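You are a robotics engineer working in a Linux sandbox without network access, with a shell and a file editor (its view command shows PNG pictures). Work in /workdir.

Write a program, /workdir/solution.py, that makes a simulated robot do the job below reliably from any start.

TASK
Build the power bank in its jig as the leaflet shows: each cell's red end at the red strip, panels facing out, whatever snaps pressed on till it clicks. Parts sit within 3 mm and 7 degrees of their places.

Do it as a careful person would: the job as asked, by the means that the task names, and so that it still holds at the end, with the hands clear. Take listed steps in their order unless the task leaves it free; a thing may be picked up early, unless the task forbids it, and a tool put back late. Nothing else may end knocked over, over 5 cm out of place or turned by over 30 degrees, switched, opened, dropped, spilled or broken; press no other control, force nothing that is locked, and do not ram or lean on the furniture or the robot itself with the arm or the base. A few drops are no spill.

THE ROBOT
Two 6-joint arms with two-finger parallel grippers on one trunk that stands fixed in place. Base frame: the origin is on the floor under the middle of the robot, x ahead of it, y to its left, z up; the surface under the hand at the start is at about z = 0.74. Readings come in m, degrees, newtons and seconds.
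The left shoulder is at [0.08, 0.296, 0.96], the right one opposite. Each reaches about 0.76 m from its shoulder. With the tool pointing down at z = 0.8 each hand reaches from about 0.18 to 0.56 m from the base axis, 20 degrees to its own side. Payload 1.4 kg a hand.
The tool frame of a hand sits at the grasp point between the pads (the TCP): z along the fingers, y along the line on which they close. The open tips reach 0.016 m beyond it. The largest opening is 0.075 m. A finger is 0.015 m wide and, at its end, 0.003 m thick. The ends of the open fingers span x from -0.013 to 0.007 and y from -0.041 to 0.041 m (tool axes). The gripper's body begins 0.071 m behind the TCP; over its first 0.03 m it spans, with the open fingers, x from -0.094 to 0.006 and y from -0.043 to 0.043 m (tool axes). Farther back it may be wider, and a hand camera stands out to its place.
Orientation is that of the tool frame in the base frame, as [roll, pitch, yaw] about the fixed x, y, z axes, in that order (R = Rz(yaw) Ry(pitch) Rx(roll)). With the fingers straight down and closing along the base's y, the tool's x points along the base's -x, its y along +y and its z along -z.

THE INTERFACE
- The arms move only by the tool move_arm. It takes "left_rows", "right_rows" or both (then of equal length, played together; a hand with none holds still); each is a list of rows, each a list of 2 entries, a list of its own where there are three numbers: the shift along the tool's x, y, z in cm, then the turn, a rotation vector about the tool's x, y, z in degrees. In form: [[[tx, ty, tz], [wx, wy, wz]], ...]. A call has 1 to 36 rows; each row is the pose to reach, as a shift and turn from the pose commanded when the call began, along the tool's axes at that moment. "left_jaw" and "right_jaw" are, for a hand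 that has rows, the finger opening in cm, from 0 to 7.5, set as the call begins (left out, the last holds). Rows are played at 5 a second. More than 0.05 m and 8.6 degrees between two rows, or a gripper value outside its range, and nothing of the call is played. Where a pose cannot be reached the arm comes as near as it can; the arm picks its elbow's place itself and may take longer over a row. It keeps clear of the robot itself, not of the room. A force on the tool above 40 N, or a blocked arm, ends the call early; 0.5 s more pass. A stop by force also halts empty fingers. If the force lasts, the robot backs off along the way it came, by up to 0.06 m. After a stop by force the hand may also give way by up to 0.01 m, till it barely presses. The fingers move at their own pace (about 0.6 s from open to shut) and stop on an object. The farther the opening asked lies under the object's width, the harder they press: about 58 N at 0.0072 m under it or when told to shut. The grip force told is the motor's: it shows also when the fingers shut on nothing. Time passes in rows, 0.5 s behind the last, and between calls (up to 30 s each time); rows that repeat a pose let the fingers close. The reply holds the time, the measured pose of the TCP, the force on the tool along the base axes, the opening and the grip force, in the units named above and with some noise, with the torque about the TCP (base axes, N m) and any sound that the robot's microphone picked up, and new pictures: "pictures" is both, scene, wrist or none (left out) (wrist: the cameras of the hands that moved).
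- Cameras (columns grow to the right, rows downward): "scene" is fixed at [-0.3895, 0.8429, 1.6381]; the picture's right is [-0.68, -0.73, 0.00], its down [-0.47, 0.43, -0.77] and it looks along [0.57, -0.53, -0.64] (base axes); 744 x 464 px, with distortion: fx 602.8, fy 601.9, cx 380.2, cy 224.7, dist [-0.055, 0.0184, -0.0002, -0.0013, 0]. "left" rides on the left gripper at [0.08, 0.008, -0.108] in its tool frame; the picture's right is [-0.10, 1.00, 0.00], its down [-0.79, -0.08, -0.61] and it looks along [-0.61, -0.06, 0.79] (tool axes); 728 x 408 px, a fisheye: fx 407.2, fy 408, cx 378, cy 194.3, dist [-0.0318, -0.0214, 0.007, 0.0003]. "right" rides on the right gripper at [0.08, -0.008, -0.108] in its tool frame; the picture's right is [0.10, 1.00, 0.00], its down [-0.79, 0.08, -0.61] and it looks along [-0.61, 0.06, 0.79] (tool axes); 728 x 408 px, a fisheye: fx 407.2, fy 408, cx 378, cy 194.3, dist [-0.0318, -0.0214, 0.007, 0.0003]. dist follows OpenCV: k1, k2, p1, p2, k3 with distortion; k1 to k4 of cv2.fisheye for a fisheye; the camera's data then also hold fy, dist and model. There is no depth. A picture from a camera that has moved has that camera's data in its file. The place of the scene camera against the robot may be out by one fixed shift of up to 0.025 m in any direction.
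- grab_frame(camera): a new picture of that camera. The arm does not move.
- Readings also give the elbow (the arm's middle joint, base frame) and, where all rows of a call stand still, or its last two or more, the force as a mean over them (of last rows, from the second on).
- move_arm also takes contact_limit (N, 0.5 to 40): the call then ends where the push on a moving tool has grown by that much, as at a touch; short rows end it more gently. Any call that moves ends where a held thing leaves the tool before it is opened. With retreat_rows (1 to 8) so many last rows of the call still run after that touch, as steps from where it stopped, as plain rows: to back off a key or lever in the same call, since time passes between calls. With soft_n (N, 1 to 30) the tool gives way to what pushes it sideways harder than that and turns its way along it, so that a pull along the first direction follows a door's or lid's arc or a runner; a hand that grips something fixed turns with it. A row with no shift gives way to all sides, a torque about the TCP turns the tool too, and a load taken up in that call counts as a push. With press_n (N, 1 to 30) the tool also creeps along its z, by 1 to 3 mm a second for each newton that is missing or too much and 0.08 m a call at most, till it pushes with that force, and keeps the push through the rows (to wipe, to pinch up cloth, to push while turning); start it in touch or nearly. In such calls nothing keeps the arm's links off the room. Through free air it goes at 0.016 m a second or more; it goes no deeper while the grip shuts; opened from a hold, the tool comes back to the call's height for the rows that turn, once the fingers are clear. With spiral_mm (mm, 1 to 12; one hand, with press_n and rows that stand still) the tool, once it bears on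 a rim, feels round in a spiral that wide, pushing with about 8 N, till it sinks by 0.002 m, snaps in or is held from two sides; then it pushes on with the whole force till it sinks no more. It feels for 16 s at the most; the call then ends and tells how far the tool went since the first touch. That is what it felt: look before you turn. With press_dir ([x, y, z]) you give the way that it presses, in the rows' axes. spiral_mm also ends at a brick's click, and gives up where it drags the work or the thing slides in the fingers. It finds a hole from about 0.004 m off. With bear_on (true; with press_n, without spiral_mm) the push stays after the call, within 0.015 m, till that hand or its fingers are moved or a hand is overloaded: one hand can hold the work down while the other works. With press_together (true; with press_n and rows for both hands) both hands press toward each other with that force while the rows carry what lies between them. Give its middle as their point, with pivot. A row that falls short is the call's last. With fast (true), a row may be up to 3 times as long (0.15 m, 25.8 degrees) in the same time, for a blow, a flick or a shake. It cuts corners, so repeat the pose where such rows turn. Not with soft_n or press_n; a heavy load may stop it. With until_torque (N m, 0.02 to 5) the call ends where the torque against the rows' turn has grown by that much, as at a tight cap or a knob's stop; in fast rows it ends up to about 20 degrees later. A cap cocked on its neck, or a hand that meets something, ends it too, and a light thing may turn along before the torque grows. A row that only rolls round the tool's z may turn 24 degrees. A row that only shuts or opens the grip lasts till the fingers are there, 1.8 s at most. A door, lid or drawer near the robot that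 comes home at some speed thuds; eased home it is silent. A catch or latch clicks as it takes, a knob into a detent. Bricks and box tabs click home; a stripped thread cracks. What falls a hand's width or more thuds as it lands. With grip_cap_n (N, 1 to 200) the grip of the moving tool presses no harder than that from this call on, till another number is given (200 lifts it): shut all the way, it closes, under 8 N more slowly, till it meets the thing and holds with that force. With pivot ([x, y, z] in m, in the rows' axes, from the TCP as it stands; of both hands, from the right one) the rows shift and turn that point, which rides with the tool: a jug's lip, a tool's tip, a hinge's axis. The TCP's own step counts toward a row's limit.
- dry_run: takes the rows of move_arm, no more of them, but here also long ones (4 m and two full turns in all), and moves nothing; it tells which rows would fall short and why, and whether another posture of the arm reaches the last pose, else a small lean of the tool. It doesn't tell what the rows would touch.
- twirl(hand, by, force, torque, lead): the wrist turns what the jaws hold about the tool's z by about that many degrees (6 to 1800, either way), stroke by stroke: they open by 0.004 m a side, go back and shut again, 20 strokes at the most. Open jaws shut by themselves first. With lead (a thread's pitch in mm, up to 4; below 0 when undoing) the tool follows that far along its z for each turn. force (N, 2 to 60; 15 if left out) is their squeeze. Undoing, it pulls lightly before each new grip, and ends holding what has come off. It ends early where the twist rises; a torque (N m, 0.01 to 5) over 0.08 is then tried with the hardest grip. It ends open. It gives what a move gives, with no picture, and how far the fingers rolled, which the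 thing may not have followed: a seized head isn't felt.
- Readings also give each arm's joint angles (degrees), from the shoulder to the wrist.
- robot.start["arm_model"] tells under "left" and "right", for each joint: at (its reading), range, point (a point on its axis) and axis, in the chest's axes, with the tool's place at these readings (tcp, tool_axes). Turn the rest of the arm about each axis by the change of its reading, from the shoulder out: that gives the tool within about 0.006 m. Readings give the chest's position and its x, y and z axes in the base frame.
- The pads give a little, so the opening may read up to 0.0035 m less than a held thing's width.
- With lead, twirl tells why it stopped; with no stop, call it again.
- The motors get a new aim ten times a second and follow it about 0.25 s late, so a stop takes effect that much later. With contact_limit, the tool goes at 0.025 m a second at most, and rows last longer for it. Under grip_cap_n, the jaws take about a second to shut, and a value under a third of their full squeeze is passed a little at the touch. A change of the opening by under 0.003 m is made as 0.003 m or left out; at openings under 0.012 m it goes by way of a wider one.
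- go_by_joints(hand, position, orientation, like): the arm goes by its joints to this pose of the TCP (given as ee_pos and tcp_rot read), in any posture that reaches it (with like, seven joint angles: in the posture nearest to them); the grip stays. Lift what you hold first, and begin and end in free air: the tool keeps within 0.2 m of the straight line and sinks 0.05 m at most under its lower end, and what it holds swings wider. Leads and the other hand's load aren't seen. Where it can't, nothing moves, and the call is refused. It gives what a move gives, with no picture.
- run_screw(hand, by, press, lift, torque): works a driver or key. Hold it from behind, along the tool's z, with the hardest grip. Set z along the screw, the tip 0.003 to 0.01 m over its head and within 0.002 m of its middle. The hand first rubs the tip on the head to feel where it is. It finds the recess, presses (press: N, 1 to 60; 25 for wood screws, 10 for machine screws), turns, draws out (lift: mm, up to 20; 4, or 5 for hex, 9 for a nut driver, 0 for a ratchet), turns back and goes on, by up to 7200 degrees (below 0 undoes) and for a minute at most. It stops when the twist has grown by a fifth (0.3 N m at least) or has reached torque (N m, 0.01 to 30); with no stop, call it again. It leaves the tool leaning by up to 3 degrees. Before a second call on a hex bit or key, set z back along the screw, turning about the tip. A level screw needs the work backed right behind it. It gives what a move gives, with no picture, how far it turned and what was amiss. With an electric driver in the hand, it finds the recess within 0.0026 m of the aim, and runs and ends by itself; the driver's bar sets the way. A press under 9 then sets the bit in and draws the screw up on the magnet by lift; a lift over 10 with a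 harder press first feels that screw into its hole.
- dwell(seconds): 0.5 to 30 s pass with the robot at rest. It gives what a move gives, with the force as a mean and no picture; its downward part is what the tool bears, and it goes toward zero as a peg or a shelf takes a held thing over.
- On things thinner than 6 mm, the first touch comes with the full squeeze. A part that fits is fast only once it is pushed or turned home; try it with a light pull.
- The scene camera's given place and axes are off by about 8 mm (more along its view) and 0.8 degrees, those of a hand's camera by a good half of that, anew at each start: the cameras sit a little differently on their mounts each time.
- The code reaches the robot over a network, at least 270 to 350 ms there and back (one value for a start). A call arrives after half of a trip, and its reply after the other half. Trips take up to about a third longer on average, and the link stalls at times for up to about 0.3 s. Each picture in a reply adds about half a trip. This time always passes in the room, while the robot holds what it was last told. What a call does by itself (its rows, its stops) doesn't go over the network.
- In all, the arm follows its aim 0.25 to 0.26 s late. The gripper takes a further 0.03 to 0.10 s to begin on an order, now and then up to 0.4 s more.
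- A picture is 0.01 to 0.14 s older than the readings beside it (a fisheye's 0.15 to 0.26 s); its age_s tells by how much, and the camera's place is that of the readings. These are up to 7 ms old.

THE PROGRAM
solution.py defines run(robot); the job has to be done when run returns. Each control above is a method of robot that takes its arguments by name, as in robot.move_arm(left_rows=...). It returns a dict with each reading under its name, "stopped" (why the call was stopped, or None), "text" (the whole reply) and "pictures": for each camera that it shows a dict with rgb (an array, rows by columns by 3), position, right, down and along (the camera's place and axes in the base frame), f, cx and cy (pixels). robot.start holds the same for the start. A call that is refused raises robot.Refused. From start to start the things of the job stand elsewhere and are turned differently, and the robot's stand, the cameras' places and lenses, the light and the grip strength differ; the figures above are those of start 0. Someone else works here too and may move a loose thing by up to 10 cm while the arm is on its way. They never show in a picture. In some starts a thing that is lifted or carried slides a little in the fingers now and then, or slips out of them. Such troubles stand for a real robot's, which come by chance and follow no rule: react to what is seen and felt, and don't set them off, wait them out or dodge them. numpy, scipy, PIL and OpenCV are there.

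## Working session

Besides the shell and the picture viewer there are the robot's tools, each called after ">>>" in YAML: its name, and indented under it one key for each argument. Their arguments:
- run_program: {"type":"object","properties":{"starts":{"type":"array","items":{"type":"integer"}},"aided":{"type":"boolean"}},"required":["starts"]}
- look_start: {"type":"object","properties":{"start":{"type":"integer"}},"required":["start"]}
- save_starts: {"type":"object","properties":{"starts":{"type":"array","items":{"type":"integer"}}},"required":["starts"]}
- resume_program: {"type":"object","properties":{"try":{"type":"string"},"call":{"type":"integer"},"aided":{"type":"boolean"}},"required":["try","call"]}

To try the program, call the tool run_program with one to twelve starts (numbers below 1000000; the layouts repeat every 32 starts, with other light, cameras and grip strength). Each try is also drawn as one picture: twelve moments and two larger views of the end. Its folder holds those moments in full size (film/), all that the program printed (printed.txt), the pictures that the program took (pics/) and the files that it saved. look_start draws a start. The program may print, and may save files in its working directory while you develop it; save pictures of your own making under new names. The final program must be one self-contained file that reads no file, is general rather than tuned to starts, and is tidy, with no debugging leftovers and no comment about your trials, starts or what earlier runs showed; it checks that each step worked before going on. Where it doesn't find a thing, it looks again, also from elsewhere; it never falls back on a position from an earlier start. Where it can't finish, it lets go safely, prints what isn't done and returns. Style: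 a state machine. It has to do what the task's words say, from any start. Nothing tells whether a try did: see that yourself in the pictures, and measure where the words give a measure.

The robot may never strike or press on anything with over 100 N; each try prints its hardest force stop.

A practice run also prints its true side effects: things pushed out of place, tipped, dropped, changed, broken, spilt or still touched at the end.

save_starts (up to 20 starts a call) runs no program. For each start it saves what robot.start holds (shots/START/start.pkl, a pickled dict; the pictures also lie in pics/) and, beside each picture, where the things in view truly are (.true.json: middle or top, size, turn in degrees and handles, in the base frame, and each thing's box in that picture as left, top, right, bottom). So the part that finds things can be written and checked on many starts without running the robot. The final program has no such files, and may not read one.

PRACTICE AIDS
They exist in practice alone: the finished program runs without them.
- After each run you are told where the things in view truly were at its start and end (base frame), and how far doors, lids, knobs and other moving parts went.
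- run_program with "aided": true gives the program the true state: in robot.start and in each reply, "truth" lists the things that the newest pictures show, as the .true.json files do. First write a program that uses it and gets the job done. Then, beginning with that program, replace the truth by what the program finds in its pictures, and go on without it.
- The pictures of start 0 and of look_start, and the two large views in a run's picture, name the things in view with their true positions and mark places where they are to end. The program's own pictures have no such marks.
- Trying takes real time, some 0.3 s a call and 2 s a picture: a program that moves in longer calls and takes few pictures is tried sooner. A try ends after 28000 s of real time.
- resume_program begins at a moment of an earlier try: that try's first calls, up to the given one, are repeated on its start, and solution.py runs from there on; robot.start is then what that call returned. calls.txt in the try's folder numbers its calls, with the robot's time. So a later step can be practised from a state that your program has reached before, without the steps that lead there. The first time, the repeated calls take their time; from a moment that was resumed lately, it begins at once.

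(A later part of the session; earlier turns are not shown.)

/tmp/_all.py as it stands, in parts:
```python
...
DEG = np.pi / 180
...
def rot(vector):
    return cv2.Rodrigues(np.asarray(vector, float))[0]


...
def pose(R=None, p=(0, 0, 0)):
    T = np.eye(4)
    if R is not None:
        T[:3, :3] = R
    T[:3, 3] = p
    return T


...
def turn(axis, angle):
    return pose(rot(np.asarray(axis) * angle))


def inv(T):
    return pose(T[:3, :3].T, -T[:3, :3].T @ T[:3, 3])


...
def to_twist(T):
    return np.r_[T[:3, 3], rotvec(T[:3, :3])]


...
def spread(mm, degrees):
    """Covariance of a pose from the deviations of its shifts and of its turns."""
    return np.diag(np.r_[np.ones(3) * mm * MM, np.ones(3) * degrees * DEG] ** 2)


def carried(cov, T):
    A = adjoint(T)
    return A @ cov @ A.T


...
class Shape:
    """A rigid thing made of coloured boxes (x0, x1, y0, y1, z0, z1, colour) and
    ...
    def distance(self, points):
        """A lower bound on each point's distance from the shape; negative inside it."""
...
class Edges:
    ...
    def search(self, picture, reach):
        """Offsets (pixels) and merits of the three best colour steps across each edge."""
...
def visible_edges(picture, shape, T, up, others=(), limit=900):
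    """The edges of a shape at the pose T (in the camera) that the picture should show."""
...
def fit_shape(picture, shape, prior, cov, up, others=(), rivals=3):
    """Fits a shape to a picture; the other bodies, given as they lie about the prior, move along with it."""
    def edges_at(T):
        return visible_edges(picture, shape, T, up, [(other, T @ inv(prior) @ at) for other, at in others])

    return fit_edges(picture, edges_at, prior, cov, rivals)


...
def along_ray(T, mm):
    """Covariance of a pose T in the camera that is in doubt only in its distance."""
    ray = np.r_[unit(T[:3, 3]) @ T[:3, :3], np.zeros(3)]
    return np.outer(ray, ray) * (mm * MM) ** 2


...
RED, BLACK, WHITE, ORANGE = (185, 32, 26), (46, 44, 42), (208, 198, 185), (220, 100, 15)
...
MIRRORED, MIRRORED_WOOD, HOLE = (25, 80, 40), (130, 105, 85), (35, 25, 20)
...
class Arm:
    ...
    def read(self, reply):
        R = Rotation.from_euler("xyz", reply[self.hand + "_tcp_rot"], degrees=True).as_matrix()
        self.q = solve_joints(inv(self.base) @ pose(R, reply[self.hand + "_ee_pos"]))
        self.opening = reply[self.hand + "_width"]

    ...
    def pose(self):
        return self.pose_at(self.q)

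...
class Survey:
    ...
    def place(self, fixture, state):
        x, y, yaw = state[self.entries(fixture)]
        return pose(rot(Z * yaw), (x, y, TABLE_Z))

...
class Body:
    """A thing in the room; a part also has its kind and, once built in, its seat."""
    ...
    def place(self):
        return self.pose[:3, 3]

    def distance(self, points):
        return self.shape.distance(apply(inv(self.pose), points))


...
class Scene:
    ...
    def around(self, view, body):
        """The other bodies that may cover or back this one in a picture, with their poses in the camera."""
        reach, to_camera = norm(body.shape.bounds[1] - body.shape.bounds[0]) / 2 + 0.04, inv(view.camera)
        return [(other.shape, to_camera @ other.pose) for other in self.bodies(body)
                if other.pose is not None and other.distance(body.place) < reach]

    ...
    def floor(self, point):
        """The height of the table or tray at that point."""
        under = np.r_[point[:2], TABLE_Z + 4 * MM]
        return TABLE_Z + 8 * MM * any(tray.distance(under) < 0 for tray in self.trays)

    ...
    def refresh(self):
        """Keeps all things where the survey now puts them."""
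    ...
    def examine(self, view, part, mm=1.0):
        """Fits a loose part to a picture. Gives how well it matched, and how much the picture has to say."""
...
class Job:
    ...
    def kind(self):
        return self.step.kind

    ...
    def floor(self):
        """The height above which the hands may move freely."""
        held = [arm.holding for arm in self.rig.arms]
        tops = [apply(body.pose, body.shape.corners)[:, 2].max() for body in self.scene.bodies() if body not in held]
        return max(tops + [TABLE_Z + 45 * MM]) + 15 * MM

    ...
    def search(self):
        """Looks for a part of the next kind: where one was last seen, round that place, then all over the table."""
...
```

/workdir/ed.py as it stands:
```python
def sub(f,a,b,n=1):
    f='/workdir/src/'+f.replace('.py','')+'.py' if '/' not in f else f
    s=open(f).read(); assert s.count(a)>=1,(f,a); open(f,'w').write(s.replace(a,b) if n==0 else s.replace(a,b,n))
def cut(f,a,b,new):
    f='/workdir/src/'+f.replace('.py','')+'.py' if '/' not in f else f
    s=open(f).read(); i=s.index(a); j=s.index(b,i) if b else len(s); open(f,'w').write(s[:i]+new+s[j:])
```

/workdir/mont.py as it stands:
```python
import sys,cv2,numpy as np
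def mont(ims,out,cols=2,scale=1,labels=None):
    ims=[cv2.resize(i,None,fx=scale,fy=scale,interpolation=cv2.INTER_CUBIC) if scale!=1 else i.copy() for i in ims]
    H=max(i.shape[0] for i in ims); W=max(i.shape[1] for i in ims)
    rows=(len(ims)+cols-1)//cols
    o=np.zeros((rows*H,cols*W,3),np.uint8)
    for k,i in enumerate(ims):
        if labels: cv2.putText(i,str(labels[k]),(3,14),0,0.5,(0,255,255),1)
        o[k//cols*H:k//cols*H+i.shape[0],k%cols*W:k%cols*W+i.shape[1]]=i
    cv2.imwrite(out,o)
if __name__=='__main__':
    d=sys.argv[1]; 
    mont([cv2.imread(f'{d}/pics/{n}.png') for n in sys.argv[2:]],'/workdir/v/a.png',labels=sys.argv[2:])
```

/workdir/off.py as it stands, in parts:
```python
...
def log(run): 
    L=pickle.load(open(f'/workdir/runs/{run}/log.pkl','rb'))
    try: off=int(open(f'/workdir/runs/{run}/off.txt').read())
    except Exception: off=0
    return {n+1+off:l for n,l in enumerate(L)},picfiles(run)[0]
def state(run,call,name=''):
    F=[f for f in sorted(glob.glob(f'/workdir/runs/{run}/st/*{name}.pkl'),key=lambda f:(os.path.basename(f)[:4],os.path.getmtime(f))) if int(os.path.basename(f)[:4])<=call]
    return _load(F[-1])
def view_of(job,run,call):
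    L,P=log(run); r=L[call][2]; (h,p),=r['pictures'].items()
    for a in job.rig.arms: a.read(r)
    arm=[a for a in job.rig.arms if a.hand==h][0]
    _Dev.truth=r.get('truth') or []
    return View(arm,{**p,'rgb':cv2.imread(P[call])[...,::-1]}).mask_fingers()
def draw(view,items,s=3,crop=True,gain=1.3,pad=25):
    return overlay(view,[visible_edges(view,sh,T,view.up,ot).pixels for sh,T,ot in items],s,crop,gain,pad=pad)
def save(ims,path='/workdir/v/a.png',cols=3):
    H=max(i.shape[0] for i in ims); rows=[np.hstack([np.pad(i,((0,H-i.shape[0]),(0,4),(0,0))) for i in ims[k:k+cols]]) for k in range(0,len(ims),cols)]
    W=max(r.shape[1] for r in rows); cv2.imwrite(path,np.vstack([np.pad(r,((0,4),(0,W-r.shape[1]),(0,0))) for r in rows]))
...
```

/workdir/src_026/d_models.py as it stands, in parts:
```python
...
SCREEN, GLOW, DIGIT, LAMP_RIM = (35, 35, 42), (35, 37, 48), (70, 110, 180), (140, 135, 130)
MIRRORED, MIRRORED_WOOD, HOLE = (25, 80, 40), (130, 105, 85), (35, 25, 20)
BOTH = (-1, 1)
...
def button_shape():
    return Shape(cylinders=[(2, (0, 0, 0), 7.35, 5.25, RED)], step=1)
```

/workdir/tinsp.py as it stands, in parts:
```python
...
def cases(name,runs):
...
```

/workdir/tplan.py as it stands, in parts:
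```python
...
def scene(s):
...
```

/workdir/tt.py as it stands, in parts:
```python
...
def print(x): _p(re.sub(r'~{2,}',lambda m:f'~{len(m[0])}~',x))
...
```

View /workdir/v/a.png

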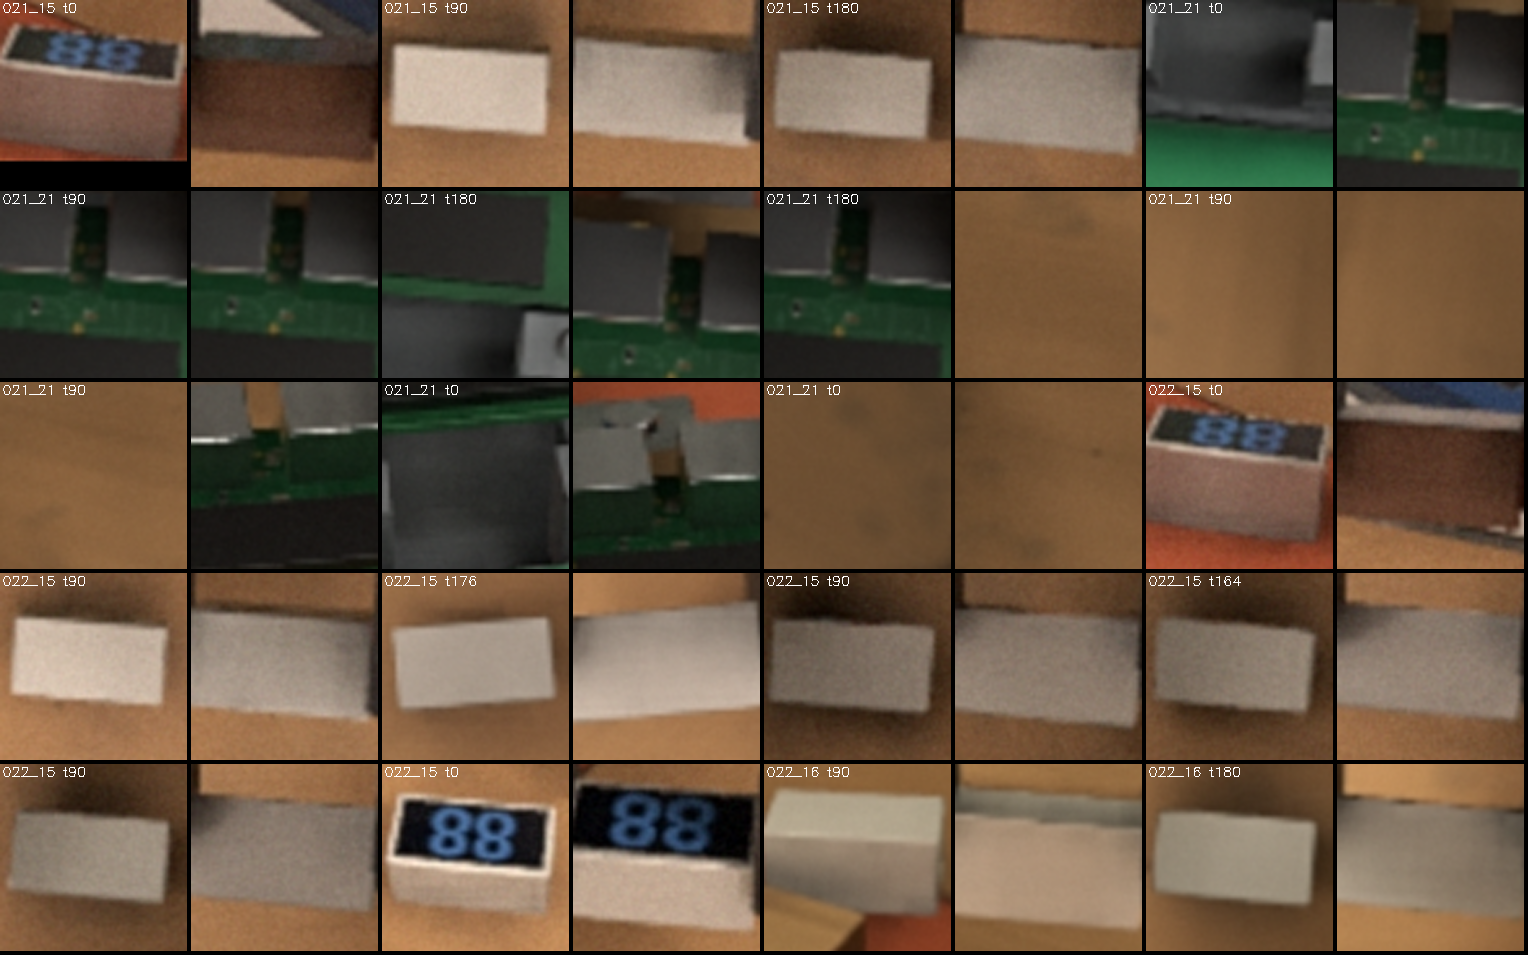

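```bash
cd /workdir && PYTHONPATH=/workdir python3 - <<'E'
from ed import *
sub('d_models','return Shape(cylinders=[(2, (0, 0, 0), 7.35, 5.25, RED)], step=1)','return Shape(cylinders=[(2, (0, 0, 0), 7.35, 5.25, RED), (2, (0, 0, -5.25), 3.0, 0.03, BORE)], step=1)')
sub('d_models','MIRRORED, MIRRORED_WOOD, HOLE = (25, 80, 40), (130, 105, 85), (35, 25, 20)','MIRRORED, MIRRORED_WOOD, HOLE, BORE = (25, 80, 40), (130, 105, 85), (35, 25, 20), (90, 12, 10)')
E
cat > tbut.py <<'E'
from tinsp import *
for run,n,l,m,t in cases('button',sys.argv[1:]):
    if run=='021_start21': continue
    j=state(run,n,'take'); v=view_of(j,run,n); p=j.part; p.shape=p.kind.shape; out=[]; t0=time.time()
    for rest,yaws in ((np.eye(4),[0]),(turn(Y,np.pi),[0]),(turn(Y,np.pi/2),range(0,360,30))):
        for y in yaws:
            T=pose(rot(Z*y*DEG),p.place)@rest
            b=Body(p.shape,T,p.kind,carried(spread(2,[3,3,12]),inv(rest))+along_ray(inv(v.camera)@T,5))
            j.scene.parts=[q for q in j.scene.parts if q is not p]
            out.append(j.scene.examine(v,b)[0])
    print(run,re.search(r' t\d+',l)[0],V(out[:2],2),'|',V(out[2:],2),f'{time.time()-t0:.1f}s')
E
python3 tbut.py 021 026
```

```text
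021_start10  t0 0.63 0.58 | 0.38 0.41 0.43 0.51 0.59 0.58 0.41 0.43 0.41 0.46 0.56 0.55 0.8s
021_start11  t0 0.74 0.68 | 0.51 0.50 0.54 0.57 0.55 0.44 0.55 0.54 0.57 0.59 0.52 0.49 0.9s
021_start11  t0 0.73 0.67 | 0.51 0.49 0.57 0.57 0.57 0.52 0.55 0.54 0.60 0.61 0.54 0.52 0.8s
021_start12  t0 0.66 0.60 | 0.45 0.45 0.55 0.58 0.56 0.44 0.45 0.40 0.44 0.55 0.53 0.40 0.8s
021_start14  t0 0.64 0.58 | 0.41 0.42 0.45 0.39 0.36 0.42 0.40 0.41 0.43 0.35 0.37 0.40 0.9s
021_start17  t0 0.46 0.44 | 0.32 0.30 0.25 0.35 0.36 0.33 0.30 0.32 0.28 0.41 0.41 0.37 0.9s
021_start19  t0 0.73 0.66 | 0.38 0.44 0.48 0.47 0.40 0.42 0.43 0.47 0.52 0.49 0.41 0.41 0.7s
021_start5  t0 0.76 0.69 | 0.64 0.62 0.47 0.47 0.45 0.63 0.67 0.66 0.48 0.47 0.44 0.59 0.7s
026_start1  t0 0.76 0.69 | 0.40 0.45 0.46 0.46 0.53 0.47 0.42 0.44 0.44 0.43 0.46 0.44 0.6s
026_start2  t90 0.56 0.51 | 0.65 0.43 0.45 0.32 0.46 0.65 0.65 0.45 0.50 0.28 0.44 0.65 0.8s
026_start20  t0 0.67 0.62 | 0.54 0.49 0.50 0.48 0.54 0.58 0.57 0.53 0.53 0.52 0.58 0.55 0.8s
026_start3  t0 0.73 0.67 | 0.36 0.43 0.43 0.46 0.49 0.45 0.37 0.45 0.43 0.44 0.45 0.42 0.7s
026_start5  t0 0.75 0.69 | 0.43 0.45 0.48 0.59 0.64 0.63 0.44 0.49 0.44 0.55 0.61 0.60 0.9s
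026_start8  t0 0.67 0.61 | 0.36 0.41 0.43 0.38 0.40 0.37 0.37 0.42 0.42 0.39 0.39 0.40 0.6s
026_start9  t0 0.66 0.60 | 0.53 0.49 0.46 0.45 0.47 0.54 0.56 0.53 0.46 0.44 0.42 0.50 0.6s
```

```bash
cd /workdir && python3 - <<'E'
import re
L=open('/workdir/runs/021_start11/trace.txt').read().split('\n')
i=[k for k,l in enumerate(L) if 'PLAN butt' in l][0]
print('\n'.join(l[:190] for l in L[i-1:i+22]))
from off import *
n=int(re.match(r'\[(\d+)',L[i])[1])
Lg,P=log('021_start11')
h='right'
for k in range(n+1,n+14): print(k,Lg[k][2]['t'],Lg[k][2][h+'_ee_pos'],Lg[k][2][h+'_joint angles'],Lg[k][2][h+'_contact_force'],Lg[k][2][h+'_width'])
E
cat treach.py | head -30
```

```text
[597] END release lid done t=1541
[597] PLAN button right c3.4 final r0 p45 at -12 0 13 open 28.7 t=1541 1s
[599]   reexamine 0.72 1.00 d -2.8 -4.8 -1.3 -0.0 -0.1 -11.1 
[599]   reexamine 0.74 1.00 d -3.4 -4.6 -1.6 0.5 0.4 0.5 
[599] inspect button right c3.2 final r0 p45 at 12 -0 13 open 28.7 true 713 -293 745 y173 t0 (est 707.3 -292.9 744.7) 1s
[603]   settle 1.2 -1.3 3.9 bias -1.6 1.2 -0.6
[606]   settle -0.5 -0.3 -0.1 bias -1.1 0.4 -2.4
[607]   grip 0.0 -> 0.0 F 38.5
[608]   grip 28.7 -> 29.1 F 0.1
[609] ** take -> plan setbacks 1.0 true 723 -289 745 y-173 t0 (est 707.3 -292.9 744.7)
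[609] PLAN button right c3.2 final r0 p45 at -12 0 13 open 28.7 t=1572 1s
[610]   reexamine 0.66 1.00 d -11.4 0.1 -0.9 0.1 0.4 2.9 
[610]   reexamine 0.72 1.00 d -13.2 0.6 -1.8 0.6 0.3 0.3 
[610]   reexamine 0.72 1.00 d -1.7 2.0 -1.5 0.1 0.0 -0.0 
[610] inspect button right c3.1 final r0 p45 at -12 0 13 open 28.7 true 723 -289 745 y-173 t0 (est 716.0 -288.4 744.7) 1s
[614]   settle 0.3 1.1 -0.3 bias -1.0 3.8 -4.3
[616]   settle -0.4 -0.5 0.8 bias -0.6 2.9 -3.7
[617]   grip 0.0 -> 0.0 F 39.0
[618]   grip 28.7 -> 29.1 F 0.0
[619] ** take -> plan setbacks 2.0 true 742 -294 745 y-161 t0 (est 716.0 -288.4 744.7)
[619] PLAN button right c5.6 final r0 p45 at -12 0 13 open 28.7 t=1592 3s
[620]   reexamine 0.28 1.00 d 0.0 0.0 0.0 0.0 0.0 0.0 
[620]   reexamine 0.65 1.00 d -4.8 24.5 -2.1 1.3 -0.9 0.1 
598 1549.3 [0.2259, -0.5165, 0.9699] [-49.8, 10.7, 0.0, 95.4, 75.2, 90.8, -13.8] [0.2, -0.7, -0.1] 0.0
599 1555.6 [0.7048, -0.3051, 0.7978] [-2.0, 68.3, 0.0, 48.2, 20.0, 81.8, -8.1] [0.6, -1.2, 0.5] 0.0749
600 1559.8 [0.7034, -0.2991, 0.7825] [-3.7, 73.9, 0.0, 39.8, 26.3, 69.9, -20.7] [-1.2, 0.4, 0.3] 0.0283
601 1561.4 [0.7037, -0.2998, 0.773] [-3.8, 74.7, 0.0, 40.6, 24.6, 69.9, -20.7] [-1.2, 0.0, 0.6] 0.0283
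602 1562.5 [0.7038, -0.2995, 0.7708] [-3.8, 74.5, 0.0, 41.6, 23.5, 69.9, -20.7] [3.1, 0.9, -0.1] 0.0283
603 1563.6 [0.701, -0.2969, 0.7657] [-3.5, 74.3, 0.0, 43.0, 22.6, 69.9, -20.7] [13.1, -1.3, -2.1] 0.0283
604 1565.3 [0.7012, -0.2991, 0.7586] [-3.7, 74.9, 0.0, 43.6, 21.2, 69.9, -20.7] [0.1, -0.7, 0.5] 0.0283
605 1566.4 [0.7019, -0.2966, 0.7547] [-3.5, 75.7, 0.0, 42.7, 21.3, 69.9, -20.7] [0.0, -0.5, 0.7] 0.0283
606 1567.5 [0.7026, -0.2979, 0.7556] [-3.6, 75.8, 0.0, 42.5, 21.3, 69.9, -20.7] [9.8, -0.5, -2.3] 0.0283
607 1568.8 [0.7022, -0.2989, 0.7535] [-3.7, 75.8, 0.0, 42.9, 20.9, 70.0, -20.7] [-2.0, -0.3, 0.0] 0.0
608 1570.3 [0.7022, -0.2986, 0.7535] [-3.7, 75.8, 0.0, 43.0, 20.8, 70.0, -20.7] [-0.3, -0.3, -0.1] 0.0291
609 1572.3 [0.7029, -0.2995, 0.7714] [-3.7, 74.5, 0.0, 41.4, 24.0, 70.0, -20.8] [5.3, -1.4, -2.8] 0.0291
610 1576.3 [0.703, -0.2987, 0.7981] [-1.1, 66.8, 0.0, 51.5, 17.3, 83.9, -5.2] [-0.4, -0.5, 2.2] 0.0749
from tplan import *
KN={0:(.42,.09),1:(.47,.09),2:(.47,.04),6:(.52,.04),9:(.52,.04),13:(.47,-.01),16:(.42,-.01),17:(.47,-.01),20:(.52,.09),24:(.42,.09),25:(.42,-.01),30:(.42,.09)}
def hguess(s):
    if s in KN: return KN[s]
    T=truth(s); g=lambda n:[t['centre'] for t in T if t['name']==n][0]
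    r,b,l=g('red contact strip'),g('green circuit board'),g('power bank lid')
    x=min(np.median([r[0]-.11,b[0]+.005,l[0]-.115]),l[0]-.095); y=np.median([r[1]-.31,b[1]+.31,l[1]])
    return min((.42,.47,.52),key=lambda v:abs(v-x)),min((-.01,.04,.09),key=lambda v:abs(v-y))
def desc(pl,c,T):
    if not np.isfinite(c.cost):
        return 'X'+''.join(a.hand[0] for a in pl.arms if np.isfinite(pl.seating[a]).any())
    G=pl.kind.grasps.poses[c.index]; roll=abs(np.arcsin(c.pick[2,1]))/DEG
    return f'{c.arm.hand[0]}{c.cost:.0f}'+(f'r{roll:.0f}' if roll>1 else '')
if __name__=='__main__':
  for s in map(int,sys.argv[1:]):
    S,g=scene(s,hguess(s)); o=[]; t=time.time()
    for k in ['red','black','cell','board','display','lamp','port','bar','lid','button']:
        l=[]
        for p,seat in zip(g(k),K[k].seats):
            pl=Planner(S,p,seat)
            if k=='cell' and (p.t['tilt'] or 1): l.append(''.join(a.hand[0] for a in pl.arms if np.isfinite(pl.seating[a]).any()))
            else: l.append(desc(pl,pl.direct(p.pose,pl.arms),p.pose))
            p.seat=seat; S.refresh()
        o.append(k[:3]+' '+','.join(l))
    print(s,hguess(s),' '.join(o),f'{time.time()-t:.0f}s',flush=True)
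```

```bash
cd /workdir && cat > thous.py <<'E'
import glob,re,sys,collections
for d in sorted(sum([glob.glob(f'runs/{r}'+('' if 'start' in r else '_*')) for r in sys.argv[1:]],[])):
    L=open(d+'/trace.txt').read().split('\n'); o=''; 
    for k,l in enumerate(L):
        w=l.split()
        if len(w)>7 and w[1]=='inspect': kind=w[2]; new=True
        if len(w)>4 and w[1]=='fit' and w[2]=='housing' and k+1<len(L) and 'measure' in L[k+1] and kind in('bar','lid','button'):
            o+=(f' |{kind[:3]}{w[0]}' if new else '')+f' {w[3][2:]}/{w[4][1:]}'; new=False
    print(d[5:].replace('_start',':'),o[:260])
E
python3 thous.py 021
```

```text
021:10  |bar[431] 28/451 26/795 30/900 28/417 |bar[462] 26/271 30/463 33/617 20/308 |lid[516] 00/0 40/603 00/0 |but[542] 39/631 36/681 41/615 37/678 38/625 37/683
021:11  |bar[519] 47/363 50/318 53/338 49/353 |bar[551] 42/212 36/217 |lid[585] 00/0 47/513 00/0
021:12  |bar[350] 35/402 39/383 |bar[374] 30/291 36/449 31/283 |lid[408] 00/0 45/652 00/0 |but[431] 45/340 43/393
021:14  |bar[444] 35/485 36/464 |bar[463] 35/276 33/538 32/274 34/286 34/562 32/279 34/282 32/527 32/270 36/293 31/295 |lid[536] 00/0 36/596 00/0 |but[557] 40/360 41/338
021:15 
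021:16 
021:17  |bar[363] 34/462 28/420 |bar[386] 28/262 38/395 27/250 33/267 39/428 31/251 30/255 41/432 27/322 34/268 37/428 31/276 |bar[468] 34/397 36/275 34/330 34/294 36/341 35/287 33/350 37/607 35/412 |lid[547] 00/0 37/686 00/0 |but[567] 47/468 42/420
021:19  |bar[352] 24/506 23/836 25/900 23/510 23/470 21/843 28/900 21/521 |bar[392] 19/387 23/541 25/717 20/388 |lid[435] 00/0 47/385 00/0 |but[454] 34/714 34/694 35/705 34/687
021:21  |bar[585] 33/529 31/486 37/463 36/483 37/480 39/475 |bar[638] 37/498 34/514 35/488 32/528 35/488 32/556 37/490 33/548 35/493 33/530 |bar[707] 43/531 44/472 46/490 44/492 |bar[764] 34/360 35/366 |lid[873] 00/0 45/574 00/0 00/0 46/592 00/0 00/0 46/560 00/0 00/0
021:3  |bar[315] 30/502 26/871 31/900 29/500 29/492 26/883 30/900 30/459 28/517 26/871 32/900 29/459 31/494 25/875 32/900 28/504 |bar[390] 22/390 28/495 32/699 20/368 19/406 30/499 33/675 23/377 28/330 31/472 32/723 23/371 22/399 34/475 23/314 21/369 28/546 32/685 2
021:4 
021:5  |bar[319] 38/468 37/471 |bar[337] 30/311 39/497 32/288 |lid[374] 00/0 40/177 00/0 00/0 32/135 51/274 00/0 |but[415] 50/415 39/466 49/410 40/422
```

```bash
cd /workdir && cat > thv.py <<'E'
from tinsp import *
def hview(run,call):
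    Lg,P=log(run); call=min(k for k in P if k>=call)
    j=state(run,call+1); v=view_of(j,run,call); S=j.scene; S.refresh()
    prior,cov=S.survey.prior(v,S.housing); others=S.around(v,S.housing)
    return j,v,prior,cov,others,call
if __name__=='__main__':
  ims=[]
  for a in sys.argv[1:]:
    run,call=a.split(':'); j,v,prior,cov,others,call=hview(run,int(call)); S=j.scene
    f=fit_shape(v,S.housing.shape,prior,cov,v.up,others); print(run,call,f.score,f.count,V(to_twist(inv(prior)@f.T)*U))
    e=visible_edges(v,S.housing.shape,f.T,v.up,[(o,f.T@inv(prior)@at) for o,at in others]); im=cv2.resize(np.clip(v.rgb[...,::-1]*1.4,0,255).astype(np.uint8),None,fx=1.5,fy=1.5,interpolation=cv2.INTER_CUBIC)
    if len(e.points):
      of,me=e.search(v,4); m=(me*np.exp(-.5*(of/.9)**2)).max(1)
      for p,x in zip(e.pixels,m): cv2.circle(im,tuple(((p+.5)*1.5-.5).round().astype(int)),1,(0,255,0) if x>.3 else (255,0,255),-1)
    ims.append(np.ascontiguousarray(im[::-1,::-1][:,150:950]))
  save(ims,cols=2)
E
grep -n "measure" runs/021_start19/trace.txt | tail -16 | cut -c1-60 | tr '\n' ' '; python3 thv.py 021_start19:364 021_start19:403 021_start3:402 021_start5:386
```

```text
496:[359]   measure False 0.4 -0.8 8.8 0.3 0.1 0.2 true 404  515:[367]   measure False -0.2 1.0 24.4 0.7 -0.3 0.2 true 40 520:[368]   measure False 2.4 -75.1 31.7 0.1 -0.5 0.3 true 3 525:[369]   measure False 41.3 -76.2 32.1 0.2 -0.3 0.2 true  531:[374]   measure False 1.6 -0.9 6.8 0.3 -0.2 0.1 true 404 556:[392]   measure False -0.2 -1.3 20.1 0.2 0.0 0.4 true 43 561:[393]   measure False 1.4 -76.4 31.6 -0.2 -0.4 0.2 true  566:[394]   measure False 39.6 -77.2 31.8 -0.1 -0.2 0.2 true 572:[399]   measure False 1.8 -2.8 4.4 -0.1 -0.2 0.2 true 43 612:[435]   measure False 2.5 -1.0 27.7 -0.1 -0.6 -0.1 true  616:[436]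   measure True 4.4 -78.2 39.4 -0.5 -0.3 0.1 true 3 621:[441]   measure False -1.1 1.1 19.7 0.3 -0.2 -0.0 true 4 642:[454]   measure True -2.8 -1.6 26.2 0.2 -0.0 0.4 true 41 647:[458]   measure True -0.6 0.7 12.2 0.5 -0.0 0.3 true 422 665:[466]   measure True 1.6 -1.3 20.5 0.1 0.1 -0.1 true 422 670:[469]   measure True -0.5 0.6 13.9 0.5 0.1 -0.1 true 422 021_start19 367 0.23324319037237579 470 -0.8 0.1 -1.2 1.0 0.1 0.0
021_start19 408 0.23357265711832276 345 0.3 0.2 0.1 0.1 0.0 -0.1
021_start3 404 0.19263221543850076 414 1.3 0.1 -0.0 -0.0 -0.0 -0.2
021_start5 387 0.0 0 0.0 0.0 0.0 0.0 0.0 0.0
```

View /workdir/v/a.png

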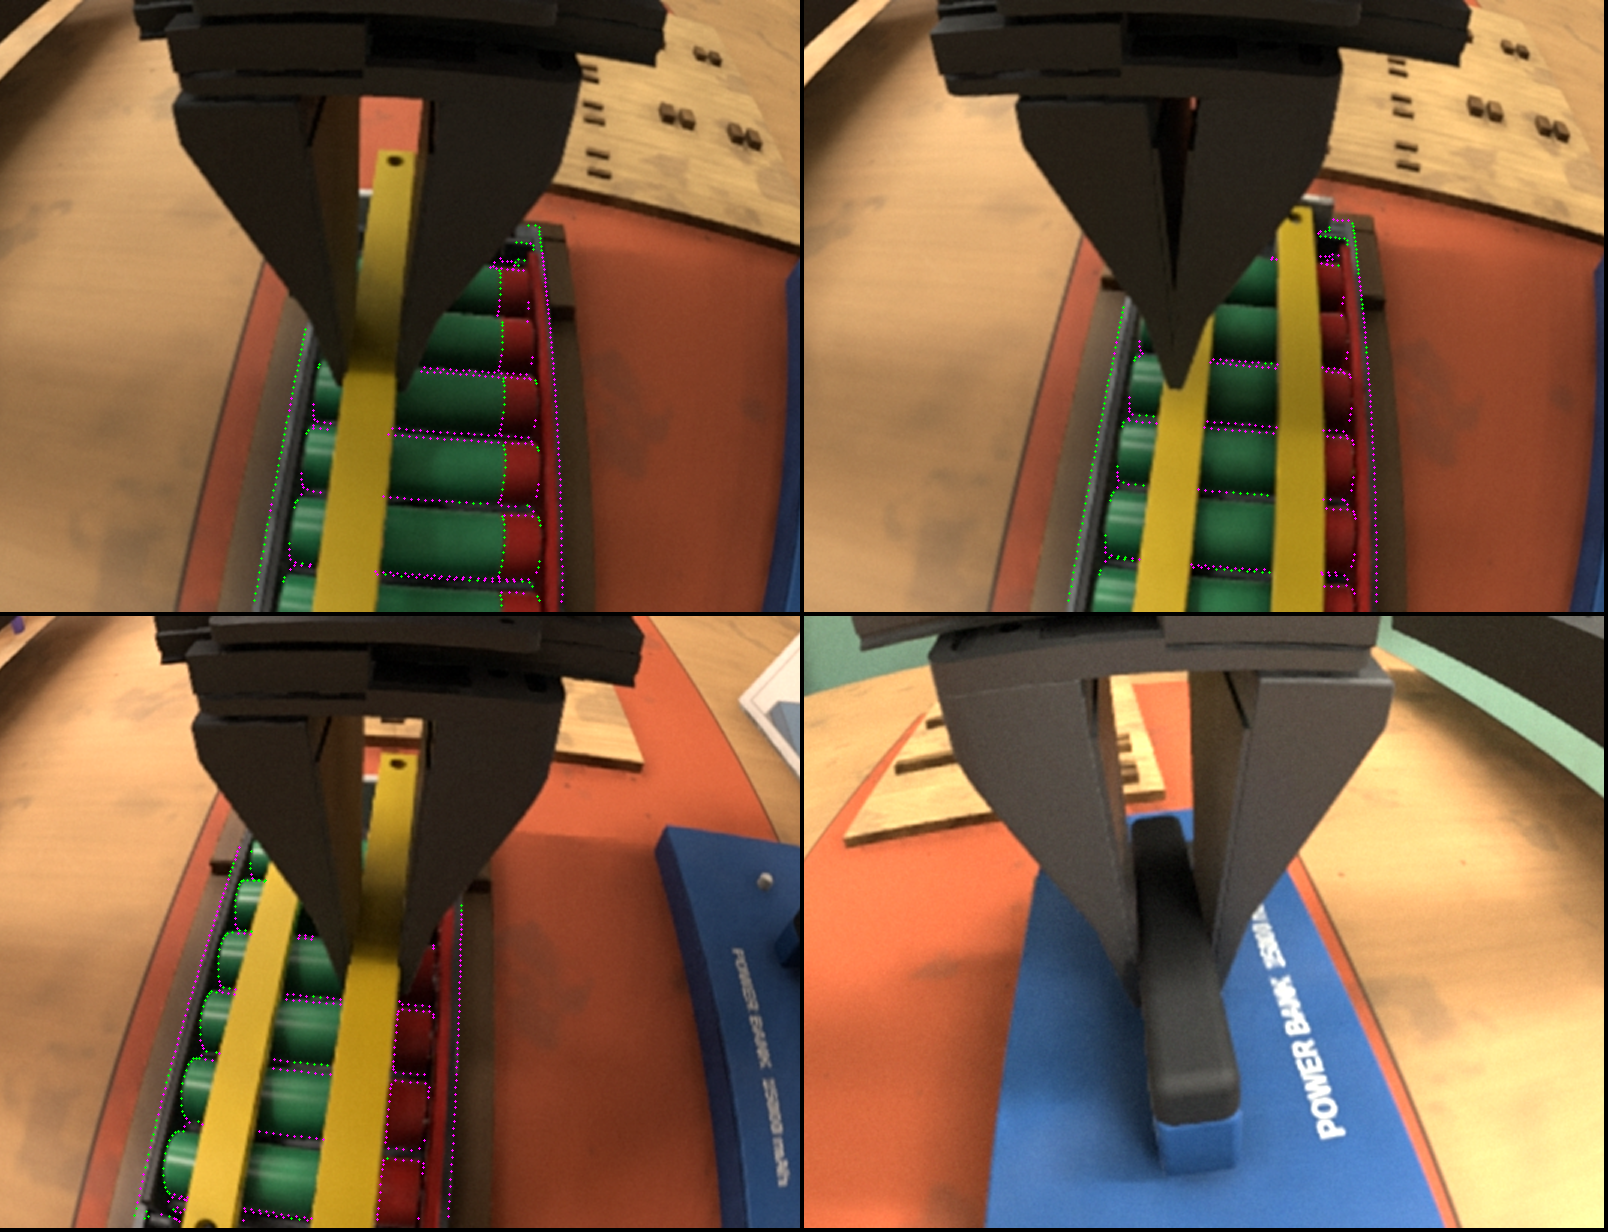

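```bash
cd /workdir && python3 tt.py 021_start4 021_start16 | grep -v "strip" | cut -c1-230 | head -50
```

```text
== 021_start4
[14] overview 418.7 39.5 740.0 trays 2 missing [] 38s
[15]red_str l c0.5 r0 p0: -1.1,-6.4,9.3/8.9 3.2,-0.2,8.2/8.9 0.6,-1.8,8.8/8.6 3.1,-0.9,7.8/8.3 0.2,0.3,8.2/8.5 -0.9,-0.4,8.7 -0.3,1.3,8.0/8.4 | -1.6,-6.0,8.8/8.5 1.8,-0.1,3.7/4.0 see0.66[0.7 -0.2 0.5] done t=136
[45]black_s l c0.5 r0 p0: 0.4,3.7,7.9/8.1 -0.5,0.1,2.1/2.6 see0.63[0.3 -0.6 1.0] done t=194
[64]cell l c0.8 r0 p-1: 0.3,0.5,5.7 open t=229
[77] ** plan -> search setbacks 1.0
[78] ** search -> plan setbacks 1.0
[79]cell l c0.7 r1 p-1: 0.3,0.2,4.9 open t=268
[92] ** plan -> search setbacks 1.0
[93] ** search -> plan setbacks 1.0
[94]cell l c0.8 r-4 p-4: 0.9,0.8,5.5 open t=313
[113]cell l c1.1 r-1 p-8: 0.7,1.3,7.1 open t=351
[133]cell l c5.8 D r1 p-2: [140] ** take -> plan setbacks 1.0 true 383 322 758 y90 t22 
[141]cell l c4.0 D r-5 p0: [154]cell l c0.7 r0 p-2: -0.6,0.3,4.9 open t=449
[169]cell l c6.0 D r4 p22: [180] !! left hand out of reach, approached as far as the arm can: row 1 (row 1: the arm can't take that pose from this posture; short by 0.0 m and 4.
[180] ** HALTED a pose is out of reach
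[180] ** recover -> plan setbacks 1.0 true 378 343 749 y4 t160 
[184]cell l c0.8 r0 p-4: [190] ** take -> plan setbacks 2.0 true 371 343 749 y4 t151 
[191]cell l c2.2 r0 p19: [196] !! stopped in row 4 (left hand): the held thing left the tool; the commanded pose is now the measured one
[196] ** HALTED stopped in row 4 (left hand): the held thing left the tool; the commanded pose is now the measured one
[197] ** recover -> search setbacks 4.0
[200] ** search -> plan setbacks 4.0
[201]cell l c0.8 r0 p-8: [207] ** take -> plan setbacks 5.0 true 378 343 749 y4 t157 
[208]cell l c2.2 r0 p18: [218] ** take -> plan setbacks 6.0 true 378 343 749 y3 t153 
[219]cell l c3.8 D r0 p-12: [226] ** take -> plan setbacks 7.0 true 372 343 749 y4 t169 
[227]cell l c4.1 r0 p-3: [233] ** take -> plan setbacks 8.0 true 372 343 749 y4 t171 
[234]cell l c4.5 r0 p33: [240] !! stopped in row 4 (left hand): the held thing left the tool; the commanded pose is now the measured one
[240] ** HALTED stopped in row 4 (left hand): the held thing left the tool; the commanded pose is now the measured one
[241] ** recover -> search setbacks 10.0
[244] ** search -> plan setbacks 10.0
[245]cell l c0.8 r0 p-4: [251] !! stopped in row 3 (left hand): the held thing left the tool; the commanded pose is now the measured one
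[251] ** HALTED stopped in row 3 (left hand): the held thing left the tool; the commanded pose is now the measured one
[258] ** give_up -> finish setbacks 11.0 true 378 343 749 y4 t135 
== 021_start16
[14] overview 418.7 -9.9 740.0 trays 2 missing [] 35s
[16]red_str l c0.5 r0 p0: -1.1,-5.2,7.8/7.9 1.8,0.2,7.0/7.8 1.6,0.6,7.1/8.1 1.4,-0.2,7.3/8.3 0.0,0.9,6.4/7.2 -0.3,1.1,6.9/7.7 -0.5,1.5,6.9/7.5 | -1.2,-6.2,8.3 2.3,1.1,7.0/8.3 1.8,0.9,6.6/7.7 0.5,1.4,6.9/7.5 -0.6,0.1,7.8/8.2 -0.2,1
[79] ** put_aside -> bring setbacks 2.5 true 458 0 766 y-90 t0 
-3.3,-5.8,9.4/7.5 1.1,2.2,10.9/10.2 -0.8,0.7,8.1/7.3 -1.0,0.5,8.1/6.9 0.7,2.1,11.0/10.0 -0.0,0.2,8.0/6.5 0.4,0.7,7.5/6.5 | -5.6,-6.2,9.7/6.6 0.5,1.7,7.0/6.3 0.4,1.3,6.4/5.7 -0.5,1.4,6.5/5.5 -0.3,0.9,6.9/5.7 -0.5,1.1,6.5/5.6 -1.2,1
[137] ** put_aside -> bring setbacks 5.0 true 460 2 771 y-90 t2 
-2.0,-6.4,9.9/8.5 2.6,0.7,6.7 0.1,0.1,7.9/6.4 1.2,0.6,6.4 0.9,1.5,6.6/6.9 0.2,1.2,6.0 -0.6,1.2,6.0 | -3.4,-5.6,10.4/8.7 0.1,1.1,6.2/5.7 1.1,3.0,11.8/10.8 0.1,2.0,7.3/6.2 -0.6,2.0,6.9/6.2 -1.3,2.4,6.6/5.9 -1.8,2.3,7.3/6.1 | -3.2,-6
[196] ** put_aside -> bring setbacks 7.5 true 458 1 765 y-90 t2 
-3.4,-6.3,10.5/8.7 1.6,1.1,6.0/6.6 0.7,1.3,12.0/11.6 -0.5,0.8,6.5/5.9 -0.9,2.2,11.9/11.8 -2.3,0.5,7.2/6.1 -5.4,-0.9,10.2/8.0 | -2.8,-7.2,10.0/8.2 2.8,1.6,5.8/6.0 1.5,1.0,6.1/5.8 1.3,1.3,5.4/5.8 1.2,1.1,5.7/5.9 0.2,1.9,5.5/5.6 -0.2
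[239]black_s l c1.5 r5 p0: 1.5,5.2,8.1/8.7 -0.7,-0.4,6.2/6.3 -0.4,-0.1,6.3/6.4 0.4,-0.0,1.2/1.6 see0.00[0.0 0.0 0.0] see0.71[0.9 0.3 0.2] done t=720
[259]cell l c0.8 r1 p-2: 1.9,2.9,15.7 0.2,0.1,5.0 open t=759
[276]cell l c0.7 r1 p9: -0.2,0.6,4.0 open t=790
[290]cell l c0.7 r1 p-1: -0.2,0.2,4.5 open t=821
[304] ** plan -> search setbacks 1.0
[305] ** search -> plan setbacks 1.0
[305] ** plan -> search setbacks 2.0
[306] ** search -> plan setbacks 2.0
```

```bash
cd /workdir && sed -n '/^\[184\] inspect/,/^\[208\]/p' runs/021_start4/trace.txt | cut -c1-150 | grep -v "fit\|PLAN" | head -30; python3 show.py s=0.7 cols=4 021_start4:133,169,184,191,197,201,219,234
```

```text
[184] inspect cell left c0.8 final r0 p-4 at 0 0 12 open 32.0 true 378 343 749 y4 t160 (est 377.8 348.1 757.6) 2s
[186]   settle -0.6 0.5 -2.0 bias -0.5 0.4 -1.6
[187]   settle -0.1 -0.3 -0.1 bias -0.5 0.1 -1.7
[188]   grip 0.0 -> 0.0 F 37.0
[189]   grip 32.0 -> 32.0 F 0.2
[190] ** take -> plan setbacks 2.0 true 371 343 749 y4 t151 (est 377.8 348.1 757.6)
[191]   reexamine 0.55 1.00 d 9.2 6.1 -8.6 2.5 -0.2 -0.2 
[191]   reexamine 0.66 1.00 d 9.4 7.8 -10.3 3.7 0.2 -0.1 
[191]   reexamine 0.57 1.00 d 0.7 5.8 -7.0 0.2 0.0 0.1 
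[191] inspect cell left c2.2 final r0 p19 at 0 -4 13 open 32.0 true 371 343 749 y4 t151 (est 369.4 348.3 756.4) 1s
[193]   settle -0.4 -0.4 -2.4 bias -0.4 -0.3 -1.9
[194]   settle -0.4 -0.8 -0.3 bias -0.7 -0.9 -2.2
[195]   grip 0.0 -> 15.0 F 53.7
[196]    !! stopped in row 4 (left hand): the held thing left the tool; the commanded pose is now the measured one
[196] ** HALTED stopped in row 4 (left hand): the held thing left the tool; the commanded pose is now the measured one
[197] ** recover -> search setbacks 4.0 
[200] ** search -> plan setbacks 4.0 
[201]   reexamine 0.54 1.00 d -5.8 2.5 -9.4 4.0 0.3 -4.7 
[201]   reexamine 0.63 1.00 d -5.7 4.4 -12.7 6.6 0.0 -4.7 
[201]   reexamine 0.54 1.00 d -0.5 0.5 -1.7 -2.9 0.0 -0.5 
[201] inspect cell left c0.8 final r0 p-8 at 0 0 12 open 32.0 true 378 343 749 y4 t161 (est 376.2 348.5 760.3) 1s
[203]   settle -0.2 0.5 -1.2 bias -0.1 0.4 -0.9
[204]   settle -0.5 0.2 -0.4 bias -0.5 0.6 -1.3
[205]   grip 0.0 -> 0.0 F 41.4
[206]   grip 32.0 -> 32.0 F 0.1
[207] ** take -> plan setbacks 5.0 true 378 343 749 y4 t157 (est 376.2 348.5 760.3)
```

View /workdir/v/a.png

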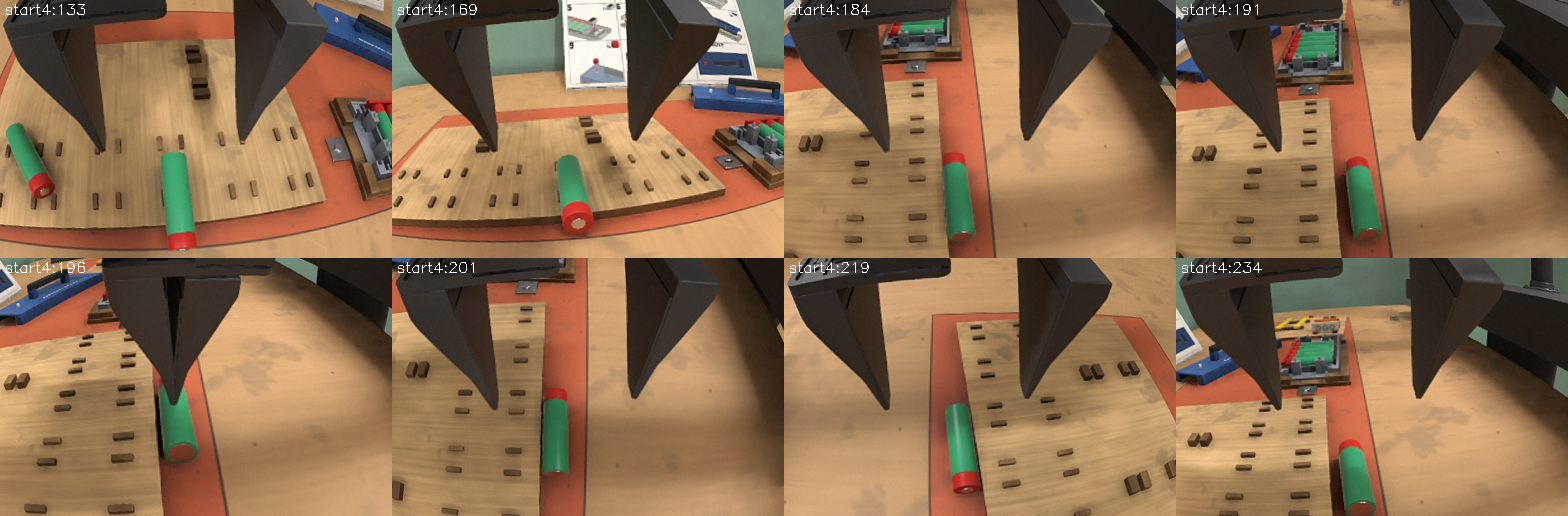

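```bash
cd /workdir && python3 - <<'E'
from tinsp import *
ims=[]
for call in (184,201):
    run='021_start4'; j=state(run,call,'take'); v=view_of(j,run,call); S=j.scene
    print([V(t.place*1e3) for t in S.trays],V(j.part.place*1e3),S.floor(j.part.place),[t.distance(np.r_[j.part.place[:2],.744]) for t in S.trays], V(np.sqrt(np.diag(j.part.cov))*U))
    ims.append(draw(v,[(b.shape,inv(v.camera)@b.pose,[]) for b in S.trays[:1]+[j.part]],1.1,None))
save(ims,cols=2)
E
sed -n '/^\[169\] inspect/,/^\[184\] inspect/p' runs/021_start4/trace.txt | cut -c1-190
```

```text
['529.3 352.0 740.0', '407.7 -257.4 740.0'] 377.8 348.1 757.6 0.748 [np.float64(-0.003999999999999997), np.float64(0.4688532473077433)] 0.4 0.8 0.9 1.2 194.8 0.7
['529.3 352.0 740.0', '407.7 -257.4 740.0'] 376.2 348.5 760.3 0.748 [np.float64(-0.003999999999999997), np.float64(0.4691404244996677)] 0.4 0.7 0.9 1.6 48.0 0.7
[169] inspect cell left c6.0 DETOUR r4 p22 at 4 0 13 open 79.0 true 383 322 758 y90 t21 (est 390.7 320.7 752.2) 5s
[173]   settle 1.3 -0.0 0.7 bias 3.8 -0.1 -0.3
[178]   settle 0.9 0.1 0.5 bias 8.0 -1.1 -0.4
[179]   grip 0.0 -> 16.6 F 54.4
[180]    !! left hand out of reach, approached as far as the arm can: row 1 (row 1: the arm can't take that pose from this posture; short by 0.0 m and 4.0 degrees)
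[180] ** HALTED a pose is out of reach
[180] ** recover -> plan setbacks 1.0 true 378 343 749 y4 t160 (est 390.7 320.7 752.2)
[180] PLAN cell left c6.0 DETOUR r-4 p-22 at 4 0 13 open 79.0 t=492 2s
[183]     fit tray 0.06 n815 d -0.5 0.3 0.5 0.4 -0.2 0.0
[183]   reexamine 0.05 1.00 d 0.0 0.0 0.0 0.0 0.0 0.0 
[183]   reexamine 0.07 1.00 d 0.0 0.0 0.0 0.0 0.0 0.0 
[183]   reexamine 0.62 1.00 d -0.2 -1.2 -3.9 1.3 0.0 -0.1 
[184]     fit tray 0.07 n762 d 0.6 0.3 0.8 -0.7 0.3 -0.5
[184]   reexamine 0.43 1.00 d -0.2 -5.0 -6.0 -0.9 0.0 0.4 
[184]   reexamine 0.69 1.00 d 0.1 -4.5 -11.8 -6.7 -0.0 0.3 
[184]   reexamine 0.62 1.00 d 0.2 3.4 -5.3 -1.0 0.0 -0.1 
[184] inspect cell left c0.8 final r0 p-4 at 0 0 12 open 32.0 true 378 343 749 y4 t160 (est 377.8 348.1 757.6) 2s
```

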